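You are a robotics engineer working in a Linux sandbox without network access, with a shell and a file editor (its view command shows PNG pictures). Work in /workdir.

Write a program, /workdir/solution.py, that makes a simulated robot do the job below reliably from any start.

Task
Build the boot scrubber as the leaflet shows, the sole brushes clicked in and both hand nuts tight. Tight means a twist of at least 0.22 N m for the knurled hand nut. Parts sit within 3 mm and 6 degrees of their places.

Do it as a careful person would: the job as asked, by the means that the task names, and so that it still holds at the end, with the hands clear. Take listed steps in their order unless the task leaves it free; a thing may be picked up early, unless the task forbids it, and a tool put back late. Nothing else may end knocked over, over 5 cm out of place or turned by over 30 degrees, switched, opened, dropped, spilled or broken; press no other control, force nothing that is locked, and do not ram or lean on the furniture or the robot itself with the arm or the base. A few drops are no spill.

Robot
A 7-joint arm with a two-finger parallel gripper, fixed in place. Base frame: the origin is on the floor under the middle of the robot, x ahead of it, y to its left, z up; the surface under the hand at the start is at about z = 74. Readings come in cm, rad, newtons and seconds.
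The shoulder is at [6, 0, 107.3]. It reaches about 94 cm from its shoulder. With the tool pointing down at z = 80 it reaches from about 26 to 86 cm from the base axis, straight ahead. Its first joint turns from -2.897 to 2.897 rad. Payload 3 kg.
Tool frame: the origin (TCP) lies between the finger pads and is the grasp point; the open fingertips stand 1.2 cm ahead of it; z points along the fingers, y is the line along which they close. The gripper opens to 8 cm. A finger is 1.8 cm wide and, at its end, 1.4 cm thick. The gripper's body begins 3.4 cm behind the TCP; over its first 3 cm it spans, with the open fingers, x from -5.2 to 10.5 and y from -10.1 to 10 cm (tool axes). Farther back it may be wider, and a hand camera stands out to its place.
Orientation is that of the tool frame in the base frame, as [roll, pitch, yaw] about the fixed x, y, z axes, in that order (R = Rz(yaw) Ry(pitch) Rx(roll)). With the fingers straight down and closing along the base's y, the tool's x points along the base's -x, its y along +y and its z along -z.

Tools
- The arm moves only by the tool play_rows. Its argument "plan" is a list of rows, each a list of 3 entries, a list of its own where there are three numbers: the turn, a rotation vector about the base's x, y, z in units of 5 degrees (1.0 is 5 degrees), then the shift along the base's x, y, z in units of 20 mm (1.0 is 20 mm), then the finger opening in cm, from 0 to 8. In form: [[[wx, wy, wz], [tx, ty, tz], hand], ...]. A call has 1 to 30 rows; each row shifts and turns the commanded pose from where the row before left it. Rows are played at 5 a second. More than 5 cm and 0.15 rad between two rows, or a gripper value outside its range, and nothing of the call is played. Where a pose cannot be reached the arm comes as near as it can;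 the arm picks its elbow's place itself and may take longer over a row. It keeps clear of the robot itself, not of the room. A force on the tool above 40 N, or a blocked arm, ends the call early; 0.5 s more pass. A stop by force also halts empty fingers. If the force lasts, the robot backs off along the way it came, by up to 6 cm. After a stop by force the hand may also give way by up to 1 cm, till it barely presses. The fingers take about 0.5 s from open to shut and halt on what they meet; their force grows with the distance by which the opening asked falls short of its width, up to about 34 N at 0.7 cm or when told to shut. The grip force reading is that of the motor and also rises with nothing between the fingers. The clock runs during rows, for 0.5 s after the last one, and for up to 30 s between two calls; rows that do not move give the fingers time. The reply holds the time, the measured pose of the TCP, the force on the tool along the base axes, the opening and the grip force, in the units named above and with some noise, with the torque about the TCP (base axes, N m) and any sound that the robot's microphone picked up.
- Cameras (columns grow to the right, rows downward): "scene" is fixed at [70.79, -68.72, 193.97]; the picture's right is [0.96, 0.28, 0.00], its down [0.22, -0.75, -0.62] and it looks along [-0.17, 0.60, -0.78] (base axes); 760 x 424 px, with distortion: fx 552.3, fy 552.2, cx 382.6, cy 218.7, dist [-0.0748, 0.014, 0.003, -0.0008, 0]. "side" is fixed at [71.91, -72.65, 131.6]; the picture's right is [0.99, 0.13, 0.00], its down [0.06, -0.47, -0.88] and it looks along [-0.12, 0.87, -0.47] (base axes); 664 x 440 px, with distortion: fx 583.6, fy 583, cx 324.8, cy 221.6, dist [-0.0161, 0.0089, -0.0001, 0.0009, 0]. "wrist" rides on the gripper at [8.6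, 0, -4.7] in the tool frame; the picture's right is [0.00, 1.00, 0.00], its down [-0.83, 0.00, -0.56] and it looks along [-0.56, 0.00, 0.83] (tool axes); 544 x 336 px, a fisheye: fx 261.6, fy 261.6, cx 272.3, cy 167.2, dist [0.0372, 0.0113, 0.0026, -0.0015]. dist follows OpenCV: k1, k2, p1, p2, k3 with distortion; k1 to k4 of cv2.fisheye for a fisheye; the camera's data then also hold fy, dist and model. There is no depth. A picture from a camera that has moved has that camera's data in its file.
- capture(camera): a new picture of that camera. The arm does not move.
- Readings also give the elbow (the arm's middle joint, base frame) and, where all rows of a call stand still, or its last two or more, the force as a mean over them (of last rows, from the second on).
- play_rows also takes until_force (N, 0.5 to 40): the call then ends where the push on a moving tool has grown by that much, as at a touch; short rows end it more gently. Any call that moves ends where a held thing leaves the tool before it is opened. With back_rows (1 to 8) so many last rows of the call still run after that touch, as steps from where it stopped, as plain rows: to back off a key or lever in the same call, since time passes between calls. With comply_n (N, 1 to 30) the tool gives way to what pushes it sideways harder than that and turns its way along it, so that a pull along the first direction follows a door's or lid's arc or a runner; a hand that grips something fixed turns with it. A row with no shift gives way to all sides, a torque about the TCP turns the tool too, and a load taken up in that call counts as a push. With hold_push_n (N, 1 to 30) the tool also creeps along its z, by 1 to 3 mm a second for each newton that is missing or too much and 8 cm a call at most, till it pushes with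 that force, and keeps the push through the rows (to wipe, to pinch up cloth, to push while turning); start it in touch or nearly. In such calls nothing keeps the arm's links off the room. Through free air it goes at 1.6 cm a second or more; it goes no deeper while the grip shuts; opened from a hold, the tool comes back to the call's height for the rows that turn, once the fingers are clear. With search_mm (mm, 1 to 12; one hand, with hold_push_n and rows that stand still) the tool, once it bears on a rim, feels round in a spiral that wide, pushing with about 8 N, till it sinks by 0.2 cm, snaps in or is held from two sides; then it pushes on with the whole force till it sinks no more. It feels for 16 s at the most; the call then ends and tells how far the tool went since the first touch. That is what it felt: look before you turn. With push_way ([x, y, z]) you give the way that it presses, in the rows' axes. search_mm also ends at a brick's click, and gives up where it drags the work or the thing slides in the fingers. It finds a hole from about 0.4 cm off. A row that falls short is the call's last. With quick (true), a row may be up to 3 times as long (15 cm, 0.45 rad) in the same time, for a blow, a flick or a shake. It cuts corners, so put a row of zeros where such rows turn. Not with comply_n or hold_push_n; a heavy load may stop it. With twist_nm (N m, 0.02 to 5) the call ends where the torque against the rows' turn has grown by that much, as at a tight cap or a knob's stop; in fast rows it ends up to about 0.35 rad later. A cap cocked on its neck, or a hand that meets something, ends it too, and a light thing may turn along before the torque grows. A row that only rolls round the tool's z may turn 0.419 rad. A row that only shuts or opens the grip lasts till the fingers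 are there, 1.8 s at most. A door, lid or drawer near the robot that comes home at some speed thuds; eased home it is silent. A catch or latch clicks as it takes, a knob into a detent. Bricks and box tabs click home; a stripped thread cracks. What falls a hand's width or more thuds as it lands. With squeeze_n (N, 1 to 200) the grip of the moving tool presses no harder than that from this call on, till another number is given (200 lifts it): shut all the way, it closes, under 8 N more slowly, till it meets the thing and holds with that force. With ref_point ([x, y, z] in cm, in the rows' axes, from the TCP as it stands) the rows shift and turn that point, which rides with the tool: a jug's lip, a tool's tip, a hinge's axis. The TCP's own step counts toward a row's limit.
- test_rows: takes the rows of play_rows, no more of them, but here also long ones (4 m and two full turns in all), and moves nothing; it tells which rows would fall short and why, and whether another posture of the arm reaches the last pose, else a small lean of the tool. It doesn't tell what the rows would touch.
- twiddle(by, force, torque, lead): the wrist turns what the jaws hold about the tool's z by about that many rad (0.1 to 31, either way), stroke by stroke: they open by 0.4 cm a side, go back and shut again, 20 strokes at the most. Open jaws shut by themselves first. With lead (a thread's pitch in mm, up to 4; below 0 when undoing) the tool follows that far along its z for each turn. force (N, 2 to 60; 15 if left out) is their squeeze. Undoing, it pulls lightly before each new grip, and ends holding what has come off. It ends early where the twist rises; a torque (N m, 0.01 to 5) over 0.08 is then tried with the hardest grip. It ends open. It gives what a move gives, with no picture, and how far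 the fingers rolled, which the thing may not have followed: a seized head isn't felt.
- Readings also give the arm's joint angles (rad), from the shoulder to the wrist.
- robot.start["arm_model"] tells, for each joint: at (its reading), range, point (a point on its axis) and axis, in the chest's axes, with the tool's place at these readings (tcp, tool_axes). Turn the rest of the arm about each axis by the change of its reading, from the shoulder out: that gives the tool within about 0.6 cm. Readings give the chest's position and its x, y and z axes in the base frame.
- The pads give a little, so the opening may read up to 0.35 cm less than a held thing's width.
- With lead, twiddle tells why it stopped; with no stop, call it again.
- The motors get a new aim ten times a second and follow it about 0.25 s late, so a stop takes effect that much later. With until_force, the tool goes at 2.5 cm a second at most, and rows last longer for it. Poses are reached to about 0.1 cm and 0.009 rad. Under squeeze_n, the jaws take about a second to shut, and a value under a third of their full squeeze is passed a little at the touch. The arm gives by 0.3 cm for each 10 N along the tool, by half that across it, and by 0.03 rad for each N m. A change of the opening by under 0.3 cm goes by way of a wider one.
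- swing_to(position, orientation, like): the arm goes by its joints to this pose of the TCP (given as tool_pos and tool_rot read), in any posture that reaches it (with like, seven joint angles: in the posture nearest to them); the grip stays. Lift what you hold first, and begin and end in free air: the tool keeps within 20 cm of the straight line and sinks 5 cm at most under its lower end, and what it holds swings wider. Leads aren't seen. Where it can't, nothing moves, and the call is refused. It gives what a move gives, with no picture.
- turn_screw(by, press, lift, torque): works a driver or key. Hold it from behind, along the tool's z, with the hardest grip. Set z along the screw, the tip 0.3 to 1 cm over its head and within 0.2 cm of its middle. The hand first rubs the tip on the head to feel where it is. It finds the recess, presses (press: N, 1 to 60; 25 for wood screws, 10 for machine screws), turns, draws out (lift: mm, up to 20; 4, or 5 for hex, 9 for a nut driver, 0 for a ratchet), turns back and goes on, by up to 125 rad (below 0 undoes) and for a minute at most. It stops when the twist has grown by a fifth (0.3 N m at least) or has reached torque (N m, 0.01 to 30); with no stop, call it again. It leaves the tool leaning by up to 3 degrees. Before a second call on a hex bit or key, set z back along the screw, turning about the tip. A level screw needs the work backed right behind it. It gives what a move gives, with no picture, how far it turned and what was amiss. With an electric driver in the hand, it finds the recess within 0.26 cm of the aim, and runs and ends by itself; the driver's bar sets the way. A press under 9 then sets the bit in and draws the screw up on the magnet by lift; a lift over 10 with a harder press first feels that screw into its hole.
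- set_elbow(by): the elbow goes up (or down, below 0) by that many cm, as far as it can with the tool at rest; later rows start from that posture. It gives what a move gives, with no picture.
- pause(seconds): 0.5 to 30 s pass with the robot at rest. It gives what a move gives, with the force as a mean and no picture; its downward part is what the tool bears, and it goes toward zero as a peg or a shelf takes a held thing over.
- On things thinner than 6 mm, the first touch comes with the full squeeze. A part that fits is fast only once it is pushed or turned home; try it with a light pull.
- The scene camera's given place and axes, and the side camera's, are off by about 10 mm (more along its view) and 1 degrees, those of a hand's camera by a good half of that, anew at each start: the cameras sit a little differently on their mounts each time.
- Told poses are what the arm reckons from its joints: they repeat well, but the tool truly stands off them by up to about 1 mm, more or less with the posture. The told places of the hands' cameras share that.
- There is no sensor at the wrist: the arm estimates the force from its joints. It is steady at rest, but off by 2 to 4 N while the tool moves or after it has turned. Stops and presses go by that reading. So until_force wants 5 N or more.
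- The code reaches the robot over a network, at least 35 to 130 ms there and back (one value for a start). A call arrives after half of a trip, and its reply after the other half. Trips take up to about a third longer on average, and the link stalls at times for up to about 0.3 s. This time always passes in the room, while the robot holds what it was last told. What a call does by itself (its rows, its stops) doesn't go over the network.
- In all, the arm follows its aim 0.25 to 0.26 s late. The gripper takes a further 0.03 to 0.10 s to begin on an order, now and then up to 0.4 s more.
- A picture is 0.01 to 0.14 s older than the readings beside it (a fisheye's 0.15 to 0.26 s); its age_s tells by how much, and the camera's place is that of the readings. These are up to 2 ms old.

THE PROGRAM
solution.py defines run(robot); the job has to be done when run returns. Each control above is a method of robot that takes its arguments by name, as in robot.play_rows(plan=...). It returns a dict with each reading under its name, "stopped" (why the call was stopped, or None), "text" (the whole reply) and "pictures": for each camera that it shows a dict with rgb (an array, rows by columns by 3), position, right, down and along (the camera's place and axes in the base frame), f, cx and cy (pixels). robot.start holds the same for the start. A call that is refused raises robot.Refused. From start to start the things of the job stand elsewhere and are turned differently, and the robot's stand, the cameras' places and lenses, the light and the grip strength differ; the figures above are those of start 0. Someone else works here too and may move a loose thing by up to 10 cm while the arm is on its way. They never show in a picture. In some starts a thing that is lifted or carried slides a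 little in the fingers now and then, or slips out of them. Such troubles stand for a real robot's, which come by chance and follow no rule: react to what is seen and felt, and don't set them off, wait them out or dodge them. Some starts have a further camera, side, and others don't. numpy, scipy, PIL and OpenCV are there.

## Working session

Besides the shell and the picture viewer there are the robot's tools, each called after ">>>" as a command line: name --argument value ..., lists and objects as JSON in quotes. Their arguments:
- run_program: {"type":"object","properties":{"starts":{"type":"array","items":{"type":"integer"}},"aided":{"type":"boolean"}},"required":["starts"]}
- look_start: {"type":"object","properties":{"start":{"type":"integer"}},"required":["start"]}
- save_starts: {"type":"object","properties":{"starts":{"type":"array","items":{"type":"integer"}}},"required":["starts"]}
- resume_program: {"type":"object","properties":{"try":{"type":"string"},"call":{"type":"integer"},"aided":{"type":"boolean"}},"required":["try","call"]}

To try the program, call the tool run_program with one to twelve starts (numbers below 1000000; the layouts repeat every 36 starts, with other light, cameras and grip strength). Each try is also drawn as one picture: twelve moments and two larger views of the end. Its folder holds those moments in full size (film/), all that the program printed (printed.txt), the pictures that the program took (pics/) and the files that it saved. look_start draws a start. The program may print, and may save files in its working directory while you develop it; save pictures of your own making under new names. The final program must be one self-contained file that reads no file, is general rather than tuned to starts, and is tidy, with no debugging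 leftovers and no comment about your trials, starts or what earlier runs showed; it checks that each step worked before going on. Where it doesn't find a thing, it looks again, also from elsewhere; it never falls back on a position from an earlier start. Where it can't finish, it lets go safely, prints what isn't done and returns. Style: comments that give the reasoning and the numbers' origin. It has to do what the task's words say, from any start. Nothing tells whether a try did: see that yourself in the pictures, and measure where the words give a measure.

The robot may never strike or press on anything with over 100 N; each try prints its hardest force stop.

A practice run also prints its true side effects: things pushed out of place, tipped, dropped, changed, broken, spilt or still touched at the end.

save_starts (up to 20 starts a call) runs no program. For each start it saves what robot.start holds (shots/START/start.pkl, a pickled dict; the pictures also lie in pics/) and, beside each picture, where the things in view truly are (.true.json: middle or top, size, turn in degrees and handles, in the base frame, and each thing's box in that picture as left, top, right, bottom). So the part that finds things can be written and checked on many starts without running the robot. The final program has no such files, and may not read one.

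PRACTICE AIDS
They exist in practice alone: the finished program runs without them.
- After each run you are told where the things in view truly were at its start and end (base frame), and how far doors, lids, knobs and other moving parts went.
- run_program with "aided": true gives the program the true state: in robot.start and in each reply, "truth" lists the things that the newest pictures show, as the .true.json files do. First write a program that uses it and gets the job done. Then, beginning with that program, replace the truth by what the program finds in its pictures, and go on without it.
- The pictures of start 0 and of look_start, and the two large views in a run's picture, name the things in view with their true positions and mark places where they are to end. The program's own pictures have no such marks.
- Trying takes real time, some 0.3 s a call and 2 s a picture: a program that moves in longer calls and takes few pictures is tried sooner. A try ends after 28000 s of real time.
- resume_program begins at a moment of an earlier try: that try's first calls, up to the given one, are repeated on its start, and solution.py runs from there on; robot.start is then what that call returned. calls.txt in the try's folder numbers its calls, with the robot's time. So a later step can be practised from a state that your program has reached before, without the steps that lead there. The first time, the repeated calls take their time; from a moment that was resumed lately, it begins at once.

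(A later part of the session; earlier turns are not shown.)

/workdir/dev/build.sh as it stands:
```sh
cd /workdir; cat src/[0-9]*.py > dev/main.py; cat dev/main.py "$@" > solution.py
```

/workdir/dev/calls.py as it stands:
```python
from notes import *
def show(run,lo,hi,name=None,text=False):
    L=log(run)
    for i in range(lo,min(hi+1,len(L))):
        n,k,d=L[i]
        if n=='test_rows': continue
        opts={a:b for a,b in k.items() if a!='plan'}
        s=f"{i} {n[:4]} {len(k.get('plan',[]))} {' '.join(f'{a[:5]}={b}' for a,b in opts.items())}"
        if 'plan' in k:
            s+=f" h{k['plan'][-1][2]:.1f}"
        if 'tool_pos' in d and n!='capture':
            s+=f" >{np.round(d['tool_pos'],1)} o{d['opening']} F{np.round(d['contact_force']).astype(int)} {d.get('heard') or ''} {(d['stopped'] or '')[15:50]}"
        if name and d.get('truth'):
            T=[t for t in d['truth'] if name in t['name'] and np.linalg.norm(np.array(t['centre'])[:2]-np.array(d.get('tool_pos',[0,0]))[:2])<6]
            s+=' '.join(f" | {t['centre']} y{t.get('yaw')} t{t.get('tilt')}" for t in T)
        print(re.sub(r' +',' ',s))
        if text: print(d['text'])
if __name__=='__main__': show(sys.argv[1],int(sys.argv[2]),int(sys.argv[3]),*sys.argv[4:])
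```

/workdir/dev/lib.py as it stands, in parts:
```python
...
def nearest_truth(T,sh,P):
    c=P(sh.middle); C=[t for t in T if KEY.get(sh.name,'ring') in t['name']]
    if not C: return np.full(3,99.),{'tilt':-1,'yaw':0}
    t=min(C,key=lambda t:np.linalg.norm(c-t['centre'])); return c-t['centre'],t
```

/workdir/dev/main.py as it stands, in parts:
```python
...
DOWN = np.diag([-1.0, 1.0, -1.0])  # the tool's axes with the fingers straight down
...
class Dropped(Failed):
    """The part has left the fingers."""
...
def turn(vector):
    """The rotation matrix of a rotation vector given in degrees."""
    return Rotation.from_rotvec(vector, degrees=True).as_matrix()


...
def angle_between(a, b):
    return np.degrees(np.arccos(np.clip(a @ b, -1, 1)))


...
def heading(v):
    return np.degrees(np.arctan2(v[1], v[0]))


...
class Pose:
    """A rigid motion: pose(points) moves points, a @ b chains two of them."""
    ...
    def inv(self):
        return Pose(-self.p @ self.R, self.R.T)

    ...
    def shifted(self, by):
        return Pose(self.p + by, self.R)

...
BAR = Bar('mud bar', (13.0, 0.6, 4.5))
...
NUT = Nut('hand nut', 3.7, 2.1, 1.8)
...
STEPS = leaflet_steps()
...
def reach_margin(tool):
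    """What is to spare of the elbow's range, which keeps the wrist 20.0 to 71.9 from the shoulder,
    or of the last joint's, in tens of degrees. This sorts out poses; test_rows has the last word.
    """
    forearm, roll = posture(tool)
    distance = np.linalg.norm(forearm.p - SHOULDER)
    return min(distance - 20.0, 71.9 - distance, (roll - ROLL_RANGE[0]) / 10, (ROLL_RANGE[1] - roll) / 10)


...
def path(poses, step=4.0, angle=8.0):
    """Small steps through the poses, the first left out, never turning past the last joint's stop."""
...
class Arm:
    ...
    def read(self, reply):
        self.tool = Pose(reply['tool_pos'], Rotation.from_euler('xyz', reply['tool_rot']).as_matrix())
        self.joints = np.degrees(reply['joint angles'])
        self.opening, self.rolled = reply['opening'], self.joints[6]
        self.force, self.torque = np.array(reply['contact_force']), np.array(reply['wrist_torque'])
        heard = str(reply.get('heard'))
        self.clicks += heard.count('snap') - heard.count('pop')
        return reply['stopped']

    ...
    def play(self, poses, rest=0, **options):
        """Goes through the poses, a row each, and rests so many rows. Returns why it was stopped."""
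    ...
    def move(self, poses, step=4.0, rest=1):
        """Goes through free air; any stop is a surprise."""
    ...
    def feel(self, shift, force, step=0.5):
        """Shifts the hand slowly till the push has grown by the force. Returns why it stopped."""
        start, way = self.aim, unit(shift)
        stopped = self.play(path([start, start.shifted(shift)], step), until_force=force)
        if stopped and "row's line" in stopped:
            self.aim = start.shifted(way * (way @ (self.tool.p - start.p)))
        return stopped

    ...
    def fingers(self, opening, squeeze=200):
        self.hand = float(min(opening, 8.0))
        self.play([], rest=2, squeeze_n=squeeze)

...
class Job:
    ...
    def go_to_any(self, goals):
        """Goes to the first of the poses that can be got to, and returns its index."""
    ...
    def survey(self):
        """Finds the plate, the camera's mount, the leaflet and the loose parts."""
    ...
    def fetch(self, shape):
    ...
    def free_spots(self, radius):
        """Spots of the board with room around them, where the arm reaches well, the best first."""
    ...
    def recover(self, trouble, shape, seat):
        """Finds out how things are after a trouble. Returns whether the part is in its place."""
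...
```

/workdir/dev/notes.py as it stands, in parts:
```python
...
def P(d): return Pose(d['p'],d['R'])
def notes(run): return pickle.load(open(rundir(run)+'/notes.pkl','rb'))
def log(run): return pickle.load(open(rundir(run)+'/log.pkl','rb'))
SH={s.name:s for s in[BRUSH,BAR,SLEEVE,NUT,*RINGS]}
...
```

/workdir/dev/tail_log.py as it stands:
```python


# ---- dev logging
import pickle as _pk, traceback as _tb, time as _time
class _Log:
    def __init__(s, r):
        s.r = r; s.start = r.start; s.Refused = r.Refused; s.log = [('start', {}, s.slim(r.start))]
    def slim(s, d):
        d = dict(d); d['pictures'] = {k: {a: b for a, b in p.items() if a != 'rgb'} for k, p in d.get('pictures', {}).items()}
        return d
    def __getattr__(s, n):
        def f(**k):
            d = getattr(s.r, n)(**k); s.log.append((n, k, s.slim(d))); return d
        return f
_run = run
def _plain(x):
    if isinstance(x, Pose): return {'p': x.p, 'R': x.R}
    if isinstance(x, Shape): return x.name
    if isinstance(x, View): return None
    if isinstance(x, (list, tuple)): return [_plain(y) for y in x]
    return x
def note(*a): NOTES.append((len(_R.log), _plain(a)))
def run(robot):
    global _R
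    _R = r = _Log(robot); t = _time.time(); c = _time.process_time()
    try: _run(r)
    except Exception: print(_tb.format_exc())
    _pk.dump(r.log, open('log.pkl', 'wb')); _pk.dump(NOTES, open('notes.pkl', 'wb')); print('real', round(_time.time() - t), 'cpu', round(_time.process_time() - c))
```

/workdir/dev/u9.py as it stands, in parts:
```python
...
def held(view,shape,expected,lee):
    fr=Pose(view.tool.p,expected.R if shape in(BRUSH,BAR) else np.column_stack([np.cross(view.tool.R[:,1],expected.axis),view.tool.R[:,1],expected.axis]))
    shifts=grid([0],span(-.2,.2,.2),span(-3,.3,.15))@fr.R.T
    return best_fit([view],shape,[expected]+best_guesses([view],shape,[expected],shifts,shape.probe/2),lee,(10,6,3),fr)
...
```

```bash
cd /workdir/dev && export OMP_NUM_THREADS=1 && python - <<'E'
from notes import *
L=log('018_start12')
for i in range(412,470):
    n,k,d=L[i]
    if 'tool_pos' in d and n!='capture': print(i,n[:4],len(k.get('plan',[])),np.round(d['tool_pos'],2),round(d['joint angles'][6],2),d['opening'],d['grasp_force'],d['contact_force'],d['wrist_torque'][2],k.get('squeeze_n',''))
for i in (378,379,380,461,472):
    print(i,[(t['name'][-5:],t['centre'],t['yaw']) for t in L[i][2].get('truth') or [] if 'nut' in t['name'] or 'plate' in t['name']])
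E
cat u8.py; python u8.py 018_start61 018_start15 018_start47 018_start10 018_start11 018_start25 2>&1 | cut -c1-200
```

```text
412 play 13 [48.04 -2.11 86.39] 1.42 3.65 13.0 [-1.0, -7.9, 0.9] -0.03 
413 play 2 [48.04 -2.11 86.39] 1.42 5.36 0.1 [-1.0, -8.5, 0.3] 0.12 200
414 play 13 [48.04 -2.08 86.47] -3.31 5.36 0.0 [-2.5, 1.8, -1.0] -0.31 
415 play 2 [48.05 -2.12 86.48] -3.3 3.63 45.2 [-2.4, 3.0, -1.3] -0.31 200
416 paus 0 [48.05 -2.12 86.48] -3.3 3.63 44.8 [-2.7, 3.2, -1.2] -0.31 
417 play 2 [48.05 -2.12 86.48] -3.23 3.63 45.2 [-2.7, 2.4, -0.3] -0.06 
418 play 1 [48.05 -2.12 86.47] -3.17 3.63 44.8 [-1.4, 2.6, -0.6] -0.01 
419 play 1 [48.05 -2.12 86.47] -3.1 3.63 45.1 [-0.9, 3.0, 0.8] -0.04 
420 play 1 [48.05 -2.12 86.47] -3.03 3.63 45.0 [-1.3, 2.5, 1.2] 0.03 
421 paus 0 [48.05 -2.12 86.47] -3.03 3.63 44.7 [-2.1, 2.7, 3.7] -0.04 
422 paus 0 [48.05 -2.12 86.47] -3.03 3.63 45.0 [-5.9, 3.2, 3.7] 0.02 
423 paus 0 [48.05 -2.12 86.47] -3.03 3.63 45.0 [-1.8, 2.9, -0.1] -0.05 
424 play 1 [48.05 -2.12 86.47] -2.96 3.63 44.7 [-1.2, 5.1, -1.3] 0.32 
425 paus 0 [48.05 -2.12 86.47] -2.96 3.63 44.3 [-1.7, 2.7, -1.4] 0.2 
426 paus 0 [48.05 -2.12 86.47] -2.96 3.63 45.4 [-3.1, 2.3, -0.3] 0.05 
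427 paus 0 [48.05 -2.12 86.47] -2.96 3.63 44.9 [-2.6, 2.5, 0.6] 0.01 
428 play 2 [48.05 -2.12 86.47] -2.96 5.32 0.1 [-3.2, 1.4, -0.5] -0.15 200
429 paus 0 [48.05 -2.12 86.47] -2.96 5.32 0.2 [-3.0, 1.2, -0.3] -0.16 
430 paus 0 [48.05 -2.12 86.47] -2.96 5.32 0.0 [-3.1, 1.3, -0.3] -0.15 
431 paus 0 [48.05 -2.12 86.47] -2.96 5.32 0.0 [-2.9, 1.4, -0.8] -0.16 
432 play 2 [48.05 -2.12 86.47] -3.3 5.32 0.0 [-0.4, 2.1, 0.4] -0.14 
433 play 2 [48.05 -2.12 86.47] -3.29 3.74 13.4 [-1.0, 2.3, 0.4] -0.18 14
434 play 13 [48.04 -2.16 86.4 ] 1.4 3.76 16.5 [-0.9, -10.4, -0.6] 0.28 
435 play 2 [48.09 -2.08 86.41] 1.4 5.26 0.3 [-0.6, -8.5, -0.8] 0.08 200
436 play 13 [48.05 -2.1  86.46] -3.29 5.26 0.0 [-3.0, 3.4, -1.1] -0.3 
437 play 2 [48.02 -2.   86.45] -3.29 3.7 45.1 [-2.3, 8.9, -1.1] -0.35 200
438 paus 0 [48.02 -2.01 86.45] -3.28 3.7 45.3 [-0.1, 6.4, -1.6] -0.52 
439 play 2 [48.03 -2.01 86.45] -3.22 3.69 44.4 [-0.7, 1.6, 1.1] -0.07 
440 paus 0 [48.03 -2.01 86.45] -3.21 3.69 44.8 [0.7, 2.1, 0.2] -0.22 
441 paus 0 [48.03 -2.01 86.45] -3.21 3.69 44.9 [-0.8, 3.0, 0.2] -0.19 
442 paus 0 [48.03 -2.01 86.44] -3.2 3.69 45.1 [-1.2, 2.3, -1.1] -0.4 
443 play 1 [48.04 -2.01 86.44] -3.15 3.65 45.2 [-0.7, 2.9, -1.7] 0.11 
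444 paus 0 [48.03 -2.01 86.44] -3.14 3.65 44.6 [-1.3, 4.2, -1.3] -0.2 
445 paus 0 [48.03 -2.01 86.44] -3.13 3.65 45.0 [-2.1, 3.9, -1.2] -0.31 
446 paus 0 [48.03 -2.01 86.44] -3.13 3.63 45.2 [-1.0, 3.3, -1.3] -0.46 
447 play 1 [48.   -2.01 86.44] -3.09 3.63 44.7 [-1.4, 1.8, -1.5] 0.38 
448 paus 0 [48.   -2.01 86.43] -3.08 3.63 45.2 [-1.8, 3.5, -1.6] 0.09 
449 paus 0 [48.   -2.01 86.42] -3.07 3.63 45.2 [-0.5, 2.7, 0.3] -0.25 
450 paus 0 [48.   -2.01 86.42] -3.07 3.63 45.4 [-2.7, 2.1, -0.2] 0.08 
451 play 2 [48.03 -2.02 86.52] -3.07 5.32 0.0 [-1.1, 2.7, -0.9] -0.09 200
452 paus 0 [48.02 -2.02 86.51] -3.07 5.32 0.1 [-0.9, 2.8, -1.1] -0.1 
453 paus 0 [48.02 -2.02 86.51] -3.07 5.32 0.0 [-0.5, 2.7, -1.0] -0.1 
454 paus 0 [48.02 -2.02 86.51] -3.07 5.32 0.0 [-0.1, 2.4, -0.8] -0.1 
455 play 2 [48.07 -2.19 86.53] -3.3 5.32 0.0 [-1.6, 2.8, -1.2] -0.07 
456 play 2 [48.07 -2.01 86.55] -3.3 3.76 12.7 [-1.3, 6.1, -1.1] -0.16 14
457 play 13 [48.02 -1.96 86.41] -0.63 3.76 15.4 [-3.1, -2.8, -1.1] 0.2 
458 play 2 [48.03 -1.96 86.42] -0.63 4.35 0.0 [-1.7, -2.5, -1.4] -0.03 200
459 play 5 [48.   -2.   90.92] -0.63 4.35 0.1 [-2.0, -2.0, -1.6] 0.08 
460 play 3 [48.01 -1.99 93.9 ] -0.63 4.35 0.0 [-1.5, -4.1, -2.1] -0.04 
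462 play 9 [48.22 -2.12 86.7 ] -3.3 4.35 0.0 [-1.8, 3.8, -1.1] -0.12 
463 play 2 [48.19 -1.97 86.7 ] -3.29 3.76 11.5 [-1.0, 7.1, -0.5] -0.13 14
464 play 13 [48.06 -2.13 86.71] 1.42 3.76 14.4 [-9.1, -12.2, 3.1] 0.19 
465 play 2 [48.05 -2.14 86.7 ] 1.42 5.36 0.1 [-0.9, -8.8, -1.9] 0.11 200
466 play 13 [48.13 -2.1  86.7 ] -3.3 5.36 0.1 [0.4, 2.0, -1.5] -0.25 
467 play 2 [48.1  -1.87 86.71] -3.3 3.74 12.4 [-2.5, 11.8, -0.3] -0.37 14
468 play 13 [48.01 -1.93 86.71] -1.5 3.7 10.4 [-2.4, 1.3, -2.3] -0.26 
469 play 2 [48.01 -1.93 86.71] -1.51 4.31 0.1 [-1.1, 0.5, -2.0] -0.13 200
378 [('d nut', [48.2, -2.2, 91.5], -160.0), ('d nut', [30.9, -26.8, 75.6], 107.0), ('plate', [45.5, -11.0, 80.3], -90.0)]
379 [('d nut', [47.9, -2.2, 89.8], -160.0), ('d nut', [30.9, -26.8, 75.6], 107.0), ('plate', [45.5, -11.0, 80.3], -90.0)]
380 [('d nut', [48.0, -2.2, 86.3], -159.0), ('d nut', [30.9, -26.8, 75.6], 107.0), ('plate', [45.5, -11.0, 80.3], -90.0)]
461 [('d nut', [48.0, -2.0, 85.6], 155.0), ('d nut', [30.9, -26.8, 75.6], 107.0), ('plate', [45.5, -10.8, 80.3], -90.0)]
472 [('d nut', [48.0, -1.9, 85.6], 151.0), ('d nut', [30.9, -26.8, 75.6], 107.0), ('plate', [45.5, -10.7, 80.3], -90.0)]
from notes import *
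for run in sys.argv[1:]:
    L=log(run); N=notes(run); print(run,'grip',max(d.get('grasp_force',0) for n,k,d in L), {d.get('heard') for n,k,d in L})
    print(' ',' '.join(f"{np.hypot(*n[2][:2]):.0f}" if n[0]=='stroke' else f"[{i}:{n[1]:.2f} {n[2]:.2f}]" for i,n in N if n[0] in('stroke','tighten')))
    for i,n in N:
        if n[0]=='tighten' and n[2]>=.32 and L[i+16][0]=='play_rows':
            print('  sweep',' '.join(f"{100*(L[j][2]['wrist_torque'][2]-L[i][2]['wrist_torque'][2]):.0f}" for j in range(i+1,i+17)),'yaw',[ [t['yaw'] for t in L[j][2]['truth'] if 'nut' in t['name'] and np.linalg.norm(np.subtract(t['centre'],L[j][2]['tool_pos']))<3] for j in (i,i+16)])
    print('  40N',[i for i,(n,k,d) in enumerate(L) if 'limit' in (d.get('stopped') or '')])
018_start61 grip 42.7 {None, 'snap', 'thud'}
  1 1 6 2 4 3 3 3 [523:0.43 0.25] 3 [550:0.53 0.56] 4 4 4 3 4 3 2 3 [628:0.56 0.55]
Traceback (most recent call last):
  File "/workdir/dev/u8.py", line 7, in <module>
    print('  sweep',' '.join(f"{100*(L[j][2]['wrist_torque'][2]-L[i][2]['wrist_torque'][2]):.0f}" for j in range(i+1,i+17)),'yaw',[ [t['yaw'] for t in L[j][2]['truth'] if 'nut' in t['name'] and np.lin
                    ~~~~~~~~^^^^^^^^^^^^^^^^^^^^^^^^^^^^^^^^^^^^^^^^^^^^^^^^^^^^^^^^^^^^^^^^^^^^^^^^^^^^^^^^^^^^^^^^^^^^^^^
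  File "/workdir/dev/u8.py", line 7, in <genexpr>
    print('  sweep',' '.join(f"{100*(L[j][2]['wrist_torque'][2]-L[i][2]['wrist_torque'][2]):.0f}" for j in range(i+1,i+17)),'yaw',[ [t['yaw'] for t in L[j][2]['truth'] if 'nut' in t['name'] and np.lin
                                     ~~~~~~~^^^^^^^^^^^^^^^^
KeyError: 'wrist_torque'
```

```bash
cd /workdir/dev && export OMP_NUM_THREADS=1 && cat > u8.py <<'E'
from notes import *
for pat in sys.argv[1:]:
  for run in sorted(glob.glob('/workdir/runs/'+pat)):
    run=os.path.basename(run)
    try: L=log(run); N=notes(run)
    except Exception: continue
    s=''.join("." if n[0]=='stroke' else f"[{n[1]:.2f} {n[2]:.2f}]" for i,n in N if n[0] in('stroke','tighten'))
    if s: print(run[:3],run[9:],'g',round(max(d.get('grasp_force',0) for n,k,d in L)),s,[i for i,(n,k,d) in enumerate(L) if 'limit' in (d.get('stopped') or '')][:3] or '')
E
python u8.py '014*' '016*' '018*'; python - <<'E'
from notes import *
for run in ('018_start61','018_start15','018_start47','018_start10','018_start11','018_start25'):
    L=log(run)
    for i,n in notes(run):
        if n[0]=='tighten':
            j=i-1
            while not (L[j][1].get('squeeze_n')==200 and L[j][1]['plan'][-1][2]==0): j-=1
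            print(run[9:],' '.join(('' if L[a][0]=='pause' else '|' if L[a][2]['opening']<4 else 'O')+f"{100*L[a][2]['wrist_torque'][2]:.0f}" for a in range(j-1,i)))
E
```

```text
014 36 g 26 ........[0.23 0.34]........[0.44 0.38] 
014 48 g 25 ........[0.45 0.29].[0.11 0.29].[0.47 0.25].[0.62 0.37]........[0.39 0.31].[0.53 0.41] [106]
014 60 g 27 ........[0.20 0.35]........[0.18 0.09].[0.48 0.45] 
014 63 g 39 ........[0.52 0.40]........[0.56 0.54] 
014 69 g 24 ........[0.31 0.28].[-0.12 0.12].[0.18 0.21].[0.21 0.29].[0.39 0.23]..[0.53 0.48]........[0.32 0.26].[0.51 0.25].[0.44 0.42] 
016 1 g 42 ........[0.46 0.42]........[0.56 0.48] 
016 15 g 27 ........[0.05 0.05].[0.43 0.38]........[0.52 0.30].[0.07 0.07].[0.45 0.29] 
016 3 g 24 ........[0.23 0.29].[0.22 0.28]........[0.21 0.22].[0.30 0.24].[0.20 0.32] 
016 45 g 25 ........[0.16 0.22].[0.48 0.38]........[0.15 0.07].[0.21 0.11].[0.27 0.38] 
016 9 g 36 ........[0.61 0.54]........[0.30 0.24].[0.50 0.60] 
018 10 g 42 ........[0.44 0.18].[0.64 0.65]........[0.43 0.48] 
018 11 g 33 ........[0.21 0.29].[0.56 0.32]........[0.46 0.41] 
018 12 g 46 ........[0.46 0.30].[0.51 0.17]... [457, 468, 475]
018 15 g 27 ........[0.16 0.17].[0.58 0.28].[0.27 0.40]........[0.48 0.41] 
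018 25 g 42 ........[0.44 0.49]........[0.51 0.42] 
018 47 g 27 ........[0.29 0.32].[0.43 0.38]........[0.10 0.19].[0.23 0.02].[0.52 0.31].[0.58 0.35] 
018 61 g 43 ........[0.43 0.25].[0.53 0.56]........[0.56 0.55] 
61 O-12 |-4 -3 |9 |7 |22 |17 |8 |33 25 18 24 |46 17 21 22 |50 42 29 28 |45 21 11 19 |53 25 15 5 |66 46 25 21 O14 14 15 16
61 O-14 |-15 -11 |38 29 19 2 |15 |30 15 -14 -16 |11 |0 |19 |71 34 38 17 O-18 -15 -16 -16
61 O-16 |-5 -11 |13 |19 |25 10 10 8 |13 |47 -2 -3 30 |29 35 9 9 |36 6 7 6 |65 44 34 50 O-4 -6 -8 -8
15 O13 |15 18 |34 |39 |30 |38 |27 |37 |52 40 24 34 |62 23 19 14 |56 50 37 27 |74 43 45 30 |78 59 30 29 |72 46 30 30 |64 54 62 38 |50 23 30 21 |48 |32 O15 15 14 14
15 O7 |6 -6 |59 45 27 11 |54 26 41 41 |49 47 22 10 |52 21 11 12 |34 1 2 -8 |74 67 38 55 O32 29 30 30
15 O19 |38 23 |53 |49 |45 |27 |28 |23 |78 56 29 53 |70 49 29 30 |50 |49 |38 |21 |18 |33 |66 41 36 44 |45 O5 5 5 6
15 O11 |17 18 |34 |24 |49 |52 50 48 67 |59 44 50 59 |61 56 51 47 |78 72 65 46 O24 23 24 24
47 O-48 |-52 -48 |-40 |-54 |-34 |-24 |-28 |-31 |-48 |-53 |-39 |-60 |-19 -33 -46 -28 |-16 -22 -30 -35 |9 -16 -39 -33 |8 -24 -27 -59 |-23 -39 -44 -38 |-31 O-65 -62 -63 -61
47 O-64 |-62 -67 |-23 -32 -43 -53 |-26 -47 -52 -65 |-29 -66 -61 -48 |-52 |-27 -53 -66 -65 |-28 -54 -75 -55 |-34 |-26 -43 -66 -45 |-14 -8 -37 -28 O-59 -59 -61 -58
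47 O-23 |-25 -24 |-26 |-14 |-22 |17 -1 -14 -18 |20 -8 -13 -9 |28 19 1 -1 |19 -7 -4 -8 |-1 |0 |-12 |-5 |13 -1 -13 -37 |25 11 -6 -14 |12 -5 -20 5 |11 -1 -9 0 |9 -27 -25 -22 O-34 -37 -34 -34
47 O-22 |-26 -39 |-34 |9 -9 -24 -34 |13 9 -32 -21 |-5 |16 2 -26 -19 |-17 |-20 |-20 |-2 |16 0 -10 -3 |1 -15 -15 -27 |13 5 -21 -26 |3 3 -9 -4 |-7 |-2 |-11 O-16 -14 -11 -10
47 O-43 |-24 -45 |-32 |-35 |20 -23 -8 -2 |31 17 16 2 O-12 -14 -16 -17
47 O-33 |-61 -45 |-39 |-34 |2 -9 -18 -28 |1 -13 -11 -27 |3 -8 -32 -31 |-9 -33 -11 -20 |-10 -38 -38 -61 |-30 |-8 -28 -39 -46 |-23 |8 -25 -9 -28 |23 6 0 -9 O-28 -30 -31 -31
10 O-22 |-20 -21 |-24 |-25 |-10 |-21 |-16 |-11 |3 |13 5 6 -2 |13 16 13 11 |20 13 13 11 |22 20 20 12 O1 0 1 -1
10 O-4 |-13 -13 |24 25 17 15 |32 32 28 20 |-4 |-1 |-21 |52 40 37 41 O-26 -22 -19 -21
10 O34 |32 32 |47 |42 |23 |50 |28 |47 |73 37 65 45 |46 |55 27 6 3 |61 39 42 14 |22 |64 24 11 3 |81 58 58 62 O15 17 17 17
11 O-13 |-15 -16 |-6 |-6 |-16 |-11 |-14 |2 |16 |20 2 -24 -19 |-10 |-14 |-21 |-1 |22 1 -23 -13 |19 -1 -5 -35 |20 -4 -15 -15 |21 -2 -13 -5 O-31 -28 -29 -26
11 O-30 |-55 -56 |30 -17 -12 0 O-30 -32 -33 -32
11 O8 |5 4 |8 |14 |24 |39 23 33 30 |21 |29 |38 22 29 31 |45 53 40 20 |51 34 34 23 |83 62 34 24 O7 8 12 12
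25 O-8 |5 -3 |12 |10 |23 |31 |27 |40 -2 2 30 |23 |63 18 32 27 |37 18 44 26 |78 54 20 28 O-5 -4 -3 -4
25 O-5 |-8 -7 |18 |16 |24 |26 23 6 12 |30 36 1 6 |36 28 -9 2 |30 -5 -4 -2 |49 9 0 13 |46 42 -10 21 |40 2 1 4 |44 14 2 -7 |60 46 41 25 O2 2 0 1
```

```bash
cd /workdir/dev && export OMP_NUM_THREADS=1 && cat > w3.py <<'E'
from notes import *
# all seat checks against truth
rows={}
for pat in sys.argv[1:]:
  for run in sorted(glob.glob('/workdir/runs/'+pat)):
    run=os.path.basename(run)
    try: L=log(run); N=notes(run)
    except Exception: continue
    for i,n in N:
        if n[0]=='check' and len(n)==6:
            j=i-1
            while not L[j][2].get('truth'): j-=1
            sh=SH[n[1]]; e,t=nearest_truth(L[j][2]['truth'],sh,P(n[2])); there=np.hypot(*e[:2])<.6 and abs(e[2])<(1 if sh is NUT else .5)
            rows.setdefault((sh.name.split()[-1],there),[]).append((n[3],run[:3]+run[9:],i,np.linalg.norm(n[4]),n[5]))
for k,v in sorted(rows.items()):
    v.sort(reverse=not k[1]); print(k,len(v),' '.join(f'{m:.2f}({r}@{i},{g:.1f},{a:.0f})' for m,r,i,g,a in v[:7]))
print([f'{m:.2f}({r}@{i},{g:.1f},{a:.0f})' for m,r,i,g,a in rows['bar',True]])
E
python w3.py '014*' '016*' '018*'
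```

```text
('bar', False) 15 0.95(01615@834,0.4,5) 0.95(01615@862,0.4,5) 0.94(01615@660,0.6,6) 0.94(01615@891,0.5,5) 0.94(01615@842,0.4,5) 0.94(01615@783,0.4,6) 0.94(0163@754,0.8,6)
('bar', True) 10 0.92(01815@683,0.7,0) 0.92(01815@668,0.9,0) 0.93(01815@676,0.5,2) 0.93(01825@744,0.1,0) 0.93(0169@643,0.2,0) 0.93(0163@792,0.1,0) 0.94(01815@691,0.3,0)
('nut', False) 13 0.69(0161@563,0.5,0) 0.66(01812@519,0.5,0) 0.58(01812@524,0.3,0) 0.47(01812@512,0.1,0) 0.47(01812@536,0.2,0) 0.44(01812@531,0.2,0) 0.33(01812@509,0.2,0)
('nut', True) 27 0.43(01810@602,0.1,0) 0.46(01811@506,0.1,0) 0.47(0169@580,0.2,0) 0.47(01847@719,0.2,0) 0.49(01645@670,0.2,0) 0.50(0163@663,0.2,0) 0.53(01861@630,0.1,0)
('ring', False) 14 0.47(01810@287,0.4,0) 0.46(01810@220,0.2,0) 0.37(01810@320,0.2,0) 0.36(01810@285,0.0,0) 0.31(01810@317,0.2,0) 0.30(01810@275,0.5,0) 0.30(01810@281,0.4,0)
('ring', True) 69 0.71(0163@343,0.2,0) 0.75(0163@358,0.2,0) 0.75(01812@303,0.1,0) 0.76(01815@314,0.1,0) 0.76(01810@339,0.1,0) 0.77(01645@257,0.1,0) 0.77(01815@269,0.1,0)
('sleeve', False) 21 0.36(0161@180,0.4,0) 0.36(01810@189,0.5,0) 0.36(01810@187,0.5,0) 0.22(0161@182,0.0,0) 0.20(0161@296,0.3,0) 0.19(0161@293,0.1,0) 0.18(01847@173,0.1,0)
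('sleeve', True) 23 0.56(01825@162,0.1,0) 0.58(01810@205,0.4,0) 0.59(01812@179,0.3,0) 0.60(01861@255,0.0,0) 0.63(01615@172,0.1,0) 0.64(0161@326,0.1,0) 0.65(0169@235,0.1,0)
['0.92(01815@683,0.7,0)', '0.92(01815@668,0.9,0)', '0.93(01815@676,0.5,2)', '0.93(01825@744,0.1,0)', '0.93(0169@643,0.2,0)', '0.93(0163@792,0.1,0)', '0.94(01815@691,0.3,0)', '0.94(01815@698,0.3,0)', '0.95(01645@756,0.2,0)', '0.95(01810@793,0.2,0)']
```

```bash
cd /workdir/dev && export OMP_NUM_THREADS=1 && python notes.py 018_start61 close,grip,down,again,stock,trouble 630 720 | grep -e ' bar' | cut -c1-140 | head -14; python calls.py 018_start61 655 664 mud; echo; python notes.py 018_start33 close,grip,down,again,stock,trouble | grep -e 'brush' | cut -c1-140 | sed -n 18,48p
```

```text
633 close ud bar 0.84 [ 0.06 0.03 -0.05][-0. -0. -0.3]
633 grip ud bar 0.0 tilt 0 lean 0 [64.3 -3.6 78.1]
639 trouble mud bar it slipped out of the fingers
650 stock mud bar 0.93[34. 30.]t90 0.63[54. 26.]t0 0.60[55. 26.]t0 0.51[49. 18.]t0
653 close ud bar 1.00 [ 0.04 -0.11 0.01][ 0. -0. 0.6]
653 grip ud bar 16.6 tilt 90 lean 20 [35.4 28.4 76.9]
656 trouble mud bar the fingers closed to 0.0 cm
666 again mud bar 0.94 [0.03858641960004495, 0.3487862250248766]
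669 close ud bar 1.00 [ 0.1 -0.05 0.01][0. 0. 0.3]
669 grip ud bar 16.9 tilt 90 lean 20 [35.4 28.4 76.9]
672 trouble mud bar the fingers closed to 0.0 cm
686 again mud bar 0.94 [0.03464275002530743, 0.3870474453306098]
689 close ud bar 1.00 [ 0.07 -0.01 0.05][ 0.1 -0. 0.3]
689 grip ud bar 16.8 tilt 90 lean 20 [35.4 28.4 76.9]
655 play 2 squee=200 h0.0 >[35.3 28.3 76.9] o0.0 F[0 2 2] | [35.4, 28.5, 74.9] y53.0 t90
656 play 11 h0.0 >[35.2 28.3 90.9] o0.0 F[ 0 2 -1] | [35.4, 28.5, 74.9] y53.0 t90
658 play 14 h8.0 >[31.6 29.4 94. ] o7.96 F[ 0 -1 -1] | [35.4, 28.5, 74.9] y53.0 t90
659 capt 0 camer=wrist
661 play 12 h8.0 >[36.1 29.1 94.3] o7.96 F[-2 1 -1] | [35.4, 28.5, 74.9] y53.0 t90
662 capt 0 camer=wrist
664 play 12 h8.0 >[36.1 24.7 94. ] o7.96 F[0 4 0] | [35.4, 28.5, 74.9] y53.0 t90

121 trouble sole brush it could not be gripped as its place needs
124 down brush tilt 0 lean 0 [69.5 20.5 77.1]
137 again sole brush 0.78 [0.10066394505858224, 0.14823826250418518]
140 close brush 0.77 [-0.02 0.01 -0.01][-0. -0. 0.1]
140 grip brush 0.0 tilt 0 lean 0 [69.5 20.4 76.7]
157 close brush 0.78 [-0.02 -0.01 -0.09][ 0.2 0.4 -0.1]
157 grip brush 24.2 tilt 98 lean 23 [87.8 26.2 76.7]
161 trouble sole brush it could not be gripped as its place needs
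164 down brush tilt 90 lean 15 [67.8 23. 77.6]
177 again sole brush 0.64 [0.4918053008857703, 2.753680965898329]
180 close brush 0.78 [-0.01 0.02 0.08][0.1 0.5 0.1]
180 grip brush 16.5 tilt 91 lean 20 [69.2 20.2 76.2]
184 trouble sole brush it could not be gripped as its place needs
188 down brush tilt 90 lean 70 [73.6 21.7 79.4]
201 again sole brush 0.86 [0.928401659730689, 8.779804066085248]
204 grip brush 16.5 tilt 98 lean 71 [72.9 22.2 79.4]
208 trouble sole brush it could not be gripped as its place needs
211 down brush tilt 90 lean 70 [69.5 20.5 79.5]
224 again sole brush 0.72 [1.0654226797790256, 12.038076967184605]
227 grip brush 15.3 tilt 99 lean 70 [68.4 21. 80.9]
231 trouble sole brush it could not be gripped as its place needs
234 down brush tilt 90 lean 70 [69.5 20.5 81.1]
247 again sole brush 0.78 [0.984600579252768, 9.714735877869462]
250 grip brush 15.3 tilt 98 lean 71 [68.6 21.2 80.9]
254 trouble sole brush it could not be gripped as its place needs
257 down brush tilt 90 lean 70 [69.5 20.5 80.9]
270 again sole brush 0.76 [1.0594745587876357, 9.343638783610878]
273 grip brush 15.3 tilt 99 lean 71 [68.5 21.2 81. ]
277 trouble sole brush it could not be gripped as its place needs
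280 down brush tilt 90 lean 70 [69.6 20.6 80.9]
293 again sole brush 0.78 [0.9943289842334033, 9.488167266204632]
```

```bash
cd /workdir/dev && export OMP_NUM_THREADS=1 && python - <<'E'
from notes import *
L=log('018_start59')
i0=[i for i,n in notes('018_start59') if n[0]=='trouble' and 'stopped' in n[2]][0]
for i in range(i0-8,i0+1):
    n,k,d=L[i]
    if n=='play_rows': print(i,len(k['plan']),np.round(d['tool_pos'],1),np.round(d['joint angles'],2),[l[:260] for l in d['text'].split('\n') if 'short' in l])
    elif n=='test_rows': print(i,len(k['plan']),d['text'][:260].replace('\n',' '))
E
python notes.py 018_start1 close,grip,down,stock,trouble 0 400 | grep -e 'brush' | cut -c1-130 | sed -n 5,60p
```

```text
158 12 [74.3 13.5 94.3] [ 0.12  0.79  0.11  1.18 -0.08  1.46  0.04] []
160 3 every row is in reach
161 12 [74.7 10.3 94.1] [ 0.01  0.64  0.22  1.48 -0.31  1.15 -0.9 ] []
163 10 every row is in reach
164 30 [71.5 11.1 88.1] [-0.74  0.94  1.05  2.16  0.51 -0.48  0.7 ] []
165 13 [71.2 11.3 87.4] [-0.71  0.95  0.9   2.21  0.   -0.57  1.45] ['out of reach, approached as far as the arm can: row 4 (row 4: joint 6 at its end (1 is at the shoulder); short by 0.2 cm and 0.07 rad)']
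166 4 [71.1 11.3 90.8] [-0.74  0.86  0.95  2.24  0.04 -0.52  1.48] []
61 stock sole brush 0.84[66. 5.]t0 0.82[71. 27.]t0 0.74[70. 27.]t6 0.70[66. 15.]t95
64 close brush 0.72 [-0.02 0.04 -0. ][ 0. 0. -0.4]
64 grip brush 2.9 tilt 0 lean 0 [65.7 5. 77. ]
70 trouble sole brush it slipped out of the fingers
80 stock sole brush 0.90[66. 15.]t95 0.90[61. 1.]t0 0.81[70. 27.]t10 0.67[65. 4.]t65
83 close brush 0.52 [-0.26 -0.04 0. ][-0. 0. 0.1]
83 grip brush 7.1 tilt 0 lean 14 [69.5 27.8 76.7]
87 trouble sole brush it could not be gripped as its place needs
90 trouble sole brush it slipped out of the fingers
100 stock sole brush 0.82[27. 56.]t0 0.20[27. 61.]t0 0.19[24. 42.]t0 0.11[40. 54.]t0
103 close brush 0.81 [ 0.05 0.05 -0. ][ 0. 0. -0.6]
103 grip brush 0.0 tilt 0 lean 0 [27.4 56. 76.6]
120 close brush 0.64 [ 0.03 -0.02 0. ][ 0. -0.6 0.1]
120 grip brush 19.7 tilt 95 lean 16 [64.6 13.3 76.4]
124 trouble sole brush it could not be gripped as its place needs
127 down brush tilt 90 lean 15 [64.6 19.4 76.4]
143 close brush 0.56 [-0.07 -0. -0.03][-0.1 0.1 -0. ]
143 grip brush 16.5 tilt 90 lean 20 [64.4 19.3 76.1]
147 trouble sole brush it could not be gripped as its place needs
151 down brush tilt 90 lean 70 [64.5 19.4 79.4]
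171 close brush 0.92 [ 0.08 -0.07 0.51][ 0.6 0. -0.1]
171 trouble sole brush it is not where it was seen
182 stock sole brush 0.82[63. 20.]t98 0.70[65. 4.]t65 0.49[64. 4.]t95 0.35[64. 19.]t82
185 close brush 0.96 [-0.09 0.09 0.59][-1. -0. -0.2]
185 trouble sole brush it is not where it was seen
196 stock sole brush 0.84[63. 20.]t98 0.71[65. 4.]t65 0.50[64. 4.]t95 0.43[64. 4.]t99
199 close brush 0.96 [-0.08 0.07 0.55][-1.1 -0. -0.2]
199 trouble sole brush it is not where it was seen
210 stock sole brush 0.82[63. 20.]t98 0.71[65. 4.]t65 0.50[64. 4.]t95 0.37[64. 3.]t104
213 close brush 0.94 [-0.09 0.07 0.6 ][-0.9 -0. -0.1]
213 trouble sole brush it is not where it was seen
224 stock sole brush 0.80[63. 20.]t98 0.73[65. 4.]t65 0.52[64. 4.]t95 0.43[64. 4.]t99
227 close brush 0.92 [-0.08 0.1 0.57][-0.4 -0. -0.1]
227 trouble sole brush it is not where it was seen
238 stock sole brush 0.82[63. 20.]t98 0.73[65. 4.]t65 0.50[64. 4.]t95 0.38[64. 19.]t81
241 close brush 0.93 [-0.07 0.07 0.49][-0.5 -0. -0.1]
243 grip brush 15.4 tilt 99 lean 41 [65. 18.2 81.2]
247 trouble sole brush it could not be gripped as its place needs
250 down brush tilt 90 lean 40 [64.5 19.5 81.4]
266 close brush 0.92 [ 0.07 -0.09 0.48][ 0.5 0. -0.1]
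266 grip brush 9.2 tilt 97 lean 51 [65.6 18.4 82.2]
270 trouble sole brush the hand would have no room at its place
273 down brush tilt 0 lean 46 [64. 22.5 76.6]
289 close brush 0.77 [-0.01 -0.05 -0.01][-0. -0. -0.5]
289 grip brush 0.0 tilt 0 lean 0 [64.4 19.6 76.6]
```

```bash
cd /workdir/dev && export OMP_NUM_THREADS=1 && cat > w4.py <<'E'
from notes import *
for run in sys.argv[1:]:
    L=log(run); N=notes(run)
    for (i,n) in N:
        if n[0]=='grip' and n[1]=='mud bar' and angle_between(P(n[3]).R[:,1],Z)%170<20:
            out=[]; last=None; T=P(n[4]); g=P(n[3]).inv@T
            for j in range(i,min(i+40,len(L))):
                nm,k,d=L[j]
                if nm=='capture': break
                if nm!='play_rows': continue
                t=[t for t in d.get('truth') or [] if 'mud' in t['name']]
                if t:
                    t=t[0]; tool=Pose(d['tool_pos'],Rotation.from_euler('xyz',d['tool_rot']).as_matrix())
                    out.append(f"o{d['opening']:.1f}{tool.inv(t['centre'])[::2].round(1)}z{t['centre'][2]}")
            print(run[9:],i,g.p.round(1),re.sub(' +',' ',' '.join(out[1:])).replace('[ ','['))
E
python w4.py 018_start25 018_start11 018_start15
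```

```text
25 539 [0.  1.6 2.2] o6.1[0.4 1.3]z74.9 o4.4[0.4 1.3]z74.9 o4.4[0.4 1.3]z79.9 o4.4[0.4 1.3]z89.6 o4.4[0.3 1.3]z83.9 o4.4[0.3 1.3]z81.1 o4.8[-0.9 -0.8]z80.7 o6.1[-0.8 -0.8]z80.7 o6.1[-2.4 2.3]z79.9 o8.0[-2.8 19. ]z74.9
25 562 [0.  1.6 2.2] o6.1[0.5 1.3]z74.9 o4.4[0.6 1.3]z74.9 o4.4[0.5 1.3]z80.0 o4.4[0.5 1.4]z89.5 o4.4[0.4 1.4]z84.0 o4.4[0.4 1.4]z81.1 o4.8[-0.9 -0.7]z80.6 o6.1[-0.9 -0.7]z80.6 o6.1[-2.5 2.4]z79.7 o8.0[-3. 18.9]z74.9
25 585 [0.  1.6 2.2] o6.1[0.5 1.2]z74.9 o4.4[0.5 1.2]z74.9 o4.4[0.5 1.2]z79.9 o4.4[0.5 1.2]z89.6 o4.4[0.4 1.2]z84.0 o4.4[0.4 1.3]z81.1 o4.8[-0.8 -0.8]z80.7 o6.1[-0.8 -0.8]z80.7 o6.1[-2.4 2.2]z79.9 o8.0[-3.4 18.9]z74.8
25 608 [-0.1  1.7  2.2] o6.1[0.4 1.3]z74.8 o4.4[0.3 1.4]z74.8 o4.4[0.3 1.3]z79.8 o4.4[0.3 1.3]z89.6 o4.4[0.2 1.3]z84.0 o4.4[0.2 1.4]z81.1 o4.8[-0.9 -0.6]z80.7 o6.1[-0.9 -0.6]z80.7 o6.1[-2.6 2.3]z79.8 o8.0[-3.8 18.8]z74.8
25 631 [-1.6  1.6  2.2] o6.1[-1.1 1.8]z74.8 o4.4[-1.2 1.8]z74.8 o4.4[-1.1 1.7]z79.8 o4.4[-1.2 1.7]z89.6 o4.4[-1.3 1.8]z83.8 o4.4[-1.3 1.8]z81.1 o4.8[-4.5 10.9]z74.9 o6.1[-4.5 10.9]z74.9 o6.1[-4.8 15. ]z74.9 o8.0[-11.2 17.3]z74.9
25 654 [0.  1.6 2.2] o6.1[0.4 1.3]z74.9 o4.4[0.4 1.3]z74.9 o4.4[0.4 1.3]z79.8 o4.4[0.4 1.3]z89.6 o4.4[0.4 1.3]z83.9 o4.4[0.4 1.3]z81.1 o4.8[-0.8 -0.8]z80.7 o6.1[-0.8 -0.8]z80.7 o6.1[-2.3 2.2]z79.9 o8.0[-2.3 19. ]z74.9
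25 677 [0.  1.5 2.2] o6.1[0.4 1.3]z74.9 o4.4[0.5 1.3]z74.9 o4.4[0.5 1.3]z79.9 o4.4[0.5 1.2]z89.6 o4.4[0.4 1.3]z84.1 o4.4[0.3 1.3]z81.1 o4.8[0.3 1.3]z81.1 o6.1[0.3 1.4]z81.1 o6.1[0.1 5.5]z81.1 o8.0[-5.7 12.1]z81.1
11 530 [1.5 1.6 2.3] o6.1[-0.9 1.7]z74.9 o4.4[-0.9 1.7]z74.9 o4.4[-0.9 1.8]z79.8 o4.4[-0.9 1.8]z89.6 o4.4[-1. 1.8]z89.2 o4.4[-1. 1.8]z83.9 o4.4[-1. 1.7]z81.1 o4.8[-0.5 5. ]z80.4 o6.1[-4.2 10.9]z74.9 o6.1[-4.5 14.8]z74.9 o8.0[-18.3 38.1]z74.9 o8.0[-22.4 38.5]z74.9 o8.0[-9.6 17.6]z74.9
11 559 [0.  1.5 2.3] o6.1[0.4 1.2]z74.9 o4.4[0.4 1.2]z74.9 o4.4[0.4 1.3]z79.8 o4.4[0.4 1.2]z89.6 o4.4[0.4 1.2]z84.1 o4.4[0.5 1.2]z81.1 o4.8[-1.9 9.6]z76.0 o6.1[-2.9 10.2]z74.9 o6.1[-3.1 14.3]z74.9 o8.0[-0.1 19.3]z74.9
11 582 [0.  1.5 2.2] o6.1[0.4 1.2]z74.9 o4.4[0.4 1.2]z74.9 o4.4[0.4 1.3]z79.9 o4.4[0.4 1.2]z89.6 o4.4[0.4 1.3]z85.6 o4.4[0.5 1.3]z84.2 o4.4[0.4 1.2]z81.1 o4.8[0.3 1.1]z81.1 o6.1[0.4 1.2]z81.1 o6.1[0.1 5.2]z81.1 o8.0[-6. 12.1]z81.1
15 596 [0.  1.5 2.3] o6.1[0.4 1.2]z74.9 o4.4[0.4 1.1]z74.9 o4.4[0.4 1.1]z79.9 o4.4[0.5 1.1]z89.7 o4.4[0.5 1.1]z84.0 o4.4[0.4 1.1]z81.1 o4.8[0.4 1.1]z81.1 o6.1[0.4 1.1]z81.1 o6.1[0.2 5.3]z81.1 o8.0[-6.2 12. ]z81.1
```

```bash
cd /workdir/dev && export OMP_NUM_THREADS=1 && python - <<'E'
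from notes import *
for run,i in (('018_start25',539),('018_start25',677),('018_start11',559)):
    L=log(run)
    for j in range(i,i+12):
        nm,k,d=L[j]
        if nm!='play_rows': continue
        t=[t for t in d.get('truth') or [] if 'mud' in t['name']][0]; tool=Pose(d['tool_pos'],Rotation.from_euler('xyz',d['tool_rot']).as_matrix())
        print(j,d['opening'],tool.p,round(angle_between(tool.axis,-Z),1),round(heading(tool.axis)),d['contact_force'],t['centre'],t['yaw'],t['tilt'])
    print(t)
E
```

```text
539 6.09 [30.02 33.91 80.  ] 20.7 125 [-0.4, -0.8, -1.8] [29.1, 35.1, 74.9] 122.0 90
540 6.09 [29.23 35.08 76.29] 20.7 125 [1.7, -0.5, -1.3] [29.1, 35.1, 74.9] 122.0 90
541 4.39 [29.17 35.06 76.23] 20.7 125 [0.8, 0.9, -1.0] [29.1, 35.1, 74.9] 122.0 90
542 4.39 [29.09 35.02 81.23] 20.7 125 [1.1, 0.1, -2.1] [29.0, 35.0, 79.9] 122.0 90
543 4.39 [29.13 35.06 90.94] 20.7 125 [0.0, -0.7, -2.9] [29.0, 35.1, 89.6] 122.0 90
545 4.39 [29.08 36.87 84.04] 70.0 -50 [-0.9, 4.0, 2.3] [29.9, 35.8, 83.9] -45.0 90
546 4.39 [29.13 36.82 81.24] 70.0 -50 [2.0, -2.3, -0.2] [30.0, 35.8, 81.1] -48.0 90
547 4.79 [29.12 36.83 81.24] 70.0 -50 [2.1, -1.6, -0.5] [28.4, 37.6, 80.7] -50.0 90
548 6.09 [29.11 36.84 81.23] 70.2 -50 [1.6, -0.9, -2.6] [28.4, 37.6, 80.7] -50.0 90
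549 6.09 [26.62 39.69 82.9 ] 70.2 -50 [1.5, -1.8, -1.1] [27.5, 38.7, 79.9] -50.0 90
{'name': 'mud bar', 'centre': [27.5, 38.7, 79.9], 'size': [13.0, 0.6, 4.5], 'yaw': -50.0, 'tilt': 90, 'foot_top_z': [74.5, 85.2]}
677 6.09 [26.54 42.81 80.02] 20.7 132 [-1.0, -2.8, -2.0] [25.5, 43.8, 74.9] -49.0 90
678 6.09 [25.62 43.84 76.23] 20.7 132 [0.9, -1.7, -0.5] [25.5, 43.8, 74.9] -49.0 90
679 4.39 [25.61 43.86 76.25] 20.7 132 [1.0, -1.2, -1.3] [25.5, 43.8, 74.9] -49.0 90
680 4.39 [25.66 43.82 81.27] 20.7 132 [0.7, -1.0, -3.6] [25.6, 43.8, 79.9] -49.0 90
681 4.39 [25.64 43.83 90.93] 20.7 132 [0.5, -0.8, -2.7] [25.6, 43.8, 89.6] -50.0 90
683 4.39 [24.8  44.04 84.21] 69.9 -50 [-0.2, 2.6, 3.4] [25.7, 43.0, 84.1] 86.0 89
684 4.39 [24.78 43.99 81.26] 69.9 -50 [0.5, 0.4, -1.9] [25.6, 42.9, 81.1] 85.0 89
685 4.79 [24.78 43.99 81.26] 69.9 -50 [0.4, 0.8, -2.3] [25.6, 42.9, 81.1] 131.0 90
686 6.09 [24.78 43.99 81.26] 69.9 -50 [0.5, 0.6, -2.2] [25.6, 42.8, 81.1] 130.0 90
687 6.09 [22.4  46.89 82.86] 69.9 -50 [1.2, -1.0, -2.2] [25.6, 42.8, 81.1] 130.0 90
{'name': 'mud bar', 'centre': [25.6, 42.8, 81.1], 'size': [13.0, 0.6, 4.5], 'yaw': 130.0, 'tilt': 90, 'foot_top_z': [74.6, 87.6]}
559 6.09 [ 57.63 -43.14  79.95] 20.2 -30 [-1.5, -2.5, -0.1] [58.9, -43.8, 74.9] -29.0 90
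560 6.09 [ 58.84 -43.85  76.2 ] 20.2 -30 [-0.2, -0.8, 2.0] [58.9, -43.8, 74.9] -29.0 90
561 4.41 [ 58.86 -43.83  76.18] 20.2 -30 [0.0, -0.5, 1.0] [58.9, -43.9, 74.9] -29.0 90
562 4.41 [ 58.78 -43.83  81.13] 20.2 -30 [0.3, 0.4, -1.0] [58.8, -43.9, 79.8] -29.0 90
563 4.41 [ 58.82 -43.83  90.91] 20.2 -30 [0.2, 0.8, -2.6] [58.8, -43.9, 89.6] -29.0 90
565 4.41 [ 53.8  -39.51  84.11] 70.0 70 [0.8, 2.5, -4.3] [54.2, -38.3, 84.1] -5.0 89
566 4.41 [ 53.88 -39.47  81.07] 70.0 70 [0.2, -0.4, 0.5] [54.3, -38.3, 81.1] 2.0 90
567 4.81 [ 53.89 -39.47  81.07] 70.0 70 [-0.1, 0.0, 0.6] [56.8, -31.6, 76.0] -110.0 90
568 6.09 [ 53.88 -39.47  81.07] 70.0 70 [-0.1, -0.2, 0.1] [56.9, -31.4, 74.9] -110.0 90
569 6.09 [ 52.57 -43.    82.72] 70.0 70 [1.0, -0.2, -1.3] [56.9, -31.4, 74.9] -110.0 90
{'name': 'mud bar', 'centre': [56.9, -31.4, 74.9], 'size': [13.0, 0.6, 4.5], 'yaw': -110.0, 'tilt': 90, 'foot_top_z': [74.6, 75.2]}
```

```bash
cd /workdir/dev && export OMP_NUM_THREADS=1 && cat > tail_end.py <<'E'


_n = [0]
def _let_go(job, wider):
    arm = job.arm
    def truth(): return [t for t in _R.log[-1][2].get('truth') or [] if 'mud' in t['name']][0]['centre'][2]
    if job.held.width < 4:
        return _lg(job, wider)
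    top = arm.tool
    while _n[0] < 20:
        k = 'ABCDE'[_n[0] % 5]; _n[0] += 1
        arm.fingers(0)
        arm.move([top.shifted(2 * Z)], step=1, rest=2)
        if k in 'AB': arm.feel(-2.5 * Z, 5, step=0.3)
        else:
            arm.feel(-2.5 * Z, 5, step=0.15)
        if k in 'DE': arm.play([arm.aim.shifted(0.12 * Z)], 1)
        z = truth()
        if k in 'BCE': arm.fingers(0, 8); arm.fingers(0, 1)
        arm.fingers(4.8); arm.fingers(6.1)
        print(k, z, truth(), end='; ')
        if truth() < z - 0.3: break
    job.held = None
_lg, Job.let_go = Job.let_go, _let_go
def run(robot):
    job = Job(robot); job.survey(); arm, bench = job.arm, job.bench
    job.seat = STEPS[-1][1]; job.sits = lambda *a: False
    for _ in range(25):
        if _n[0] >= 20: break
        try:
            job.fetch(BAR)
            spot = job.free_spots(7)[0]
            job.go_to_any([[Pose(spot + 8 * Z, turn(Z * s) @ turn(25 * X) @ DOWN)] for s in (90, -90, 0, 45)])
            arm.fingers(8); job.held = None; job.picked_at = arm.tool.p
            raise Dropped('T')
        except Failed as why:
            try: job.recover(why, BAR, job.seat)
            except Failed as e: print(e)
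E
cd .. && sh dev/build.sh dev/tail_end.py dev/tail_log.py
```

```text
(no output)
```

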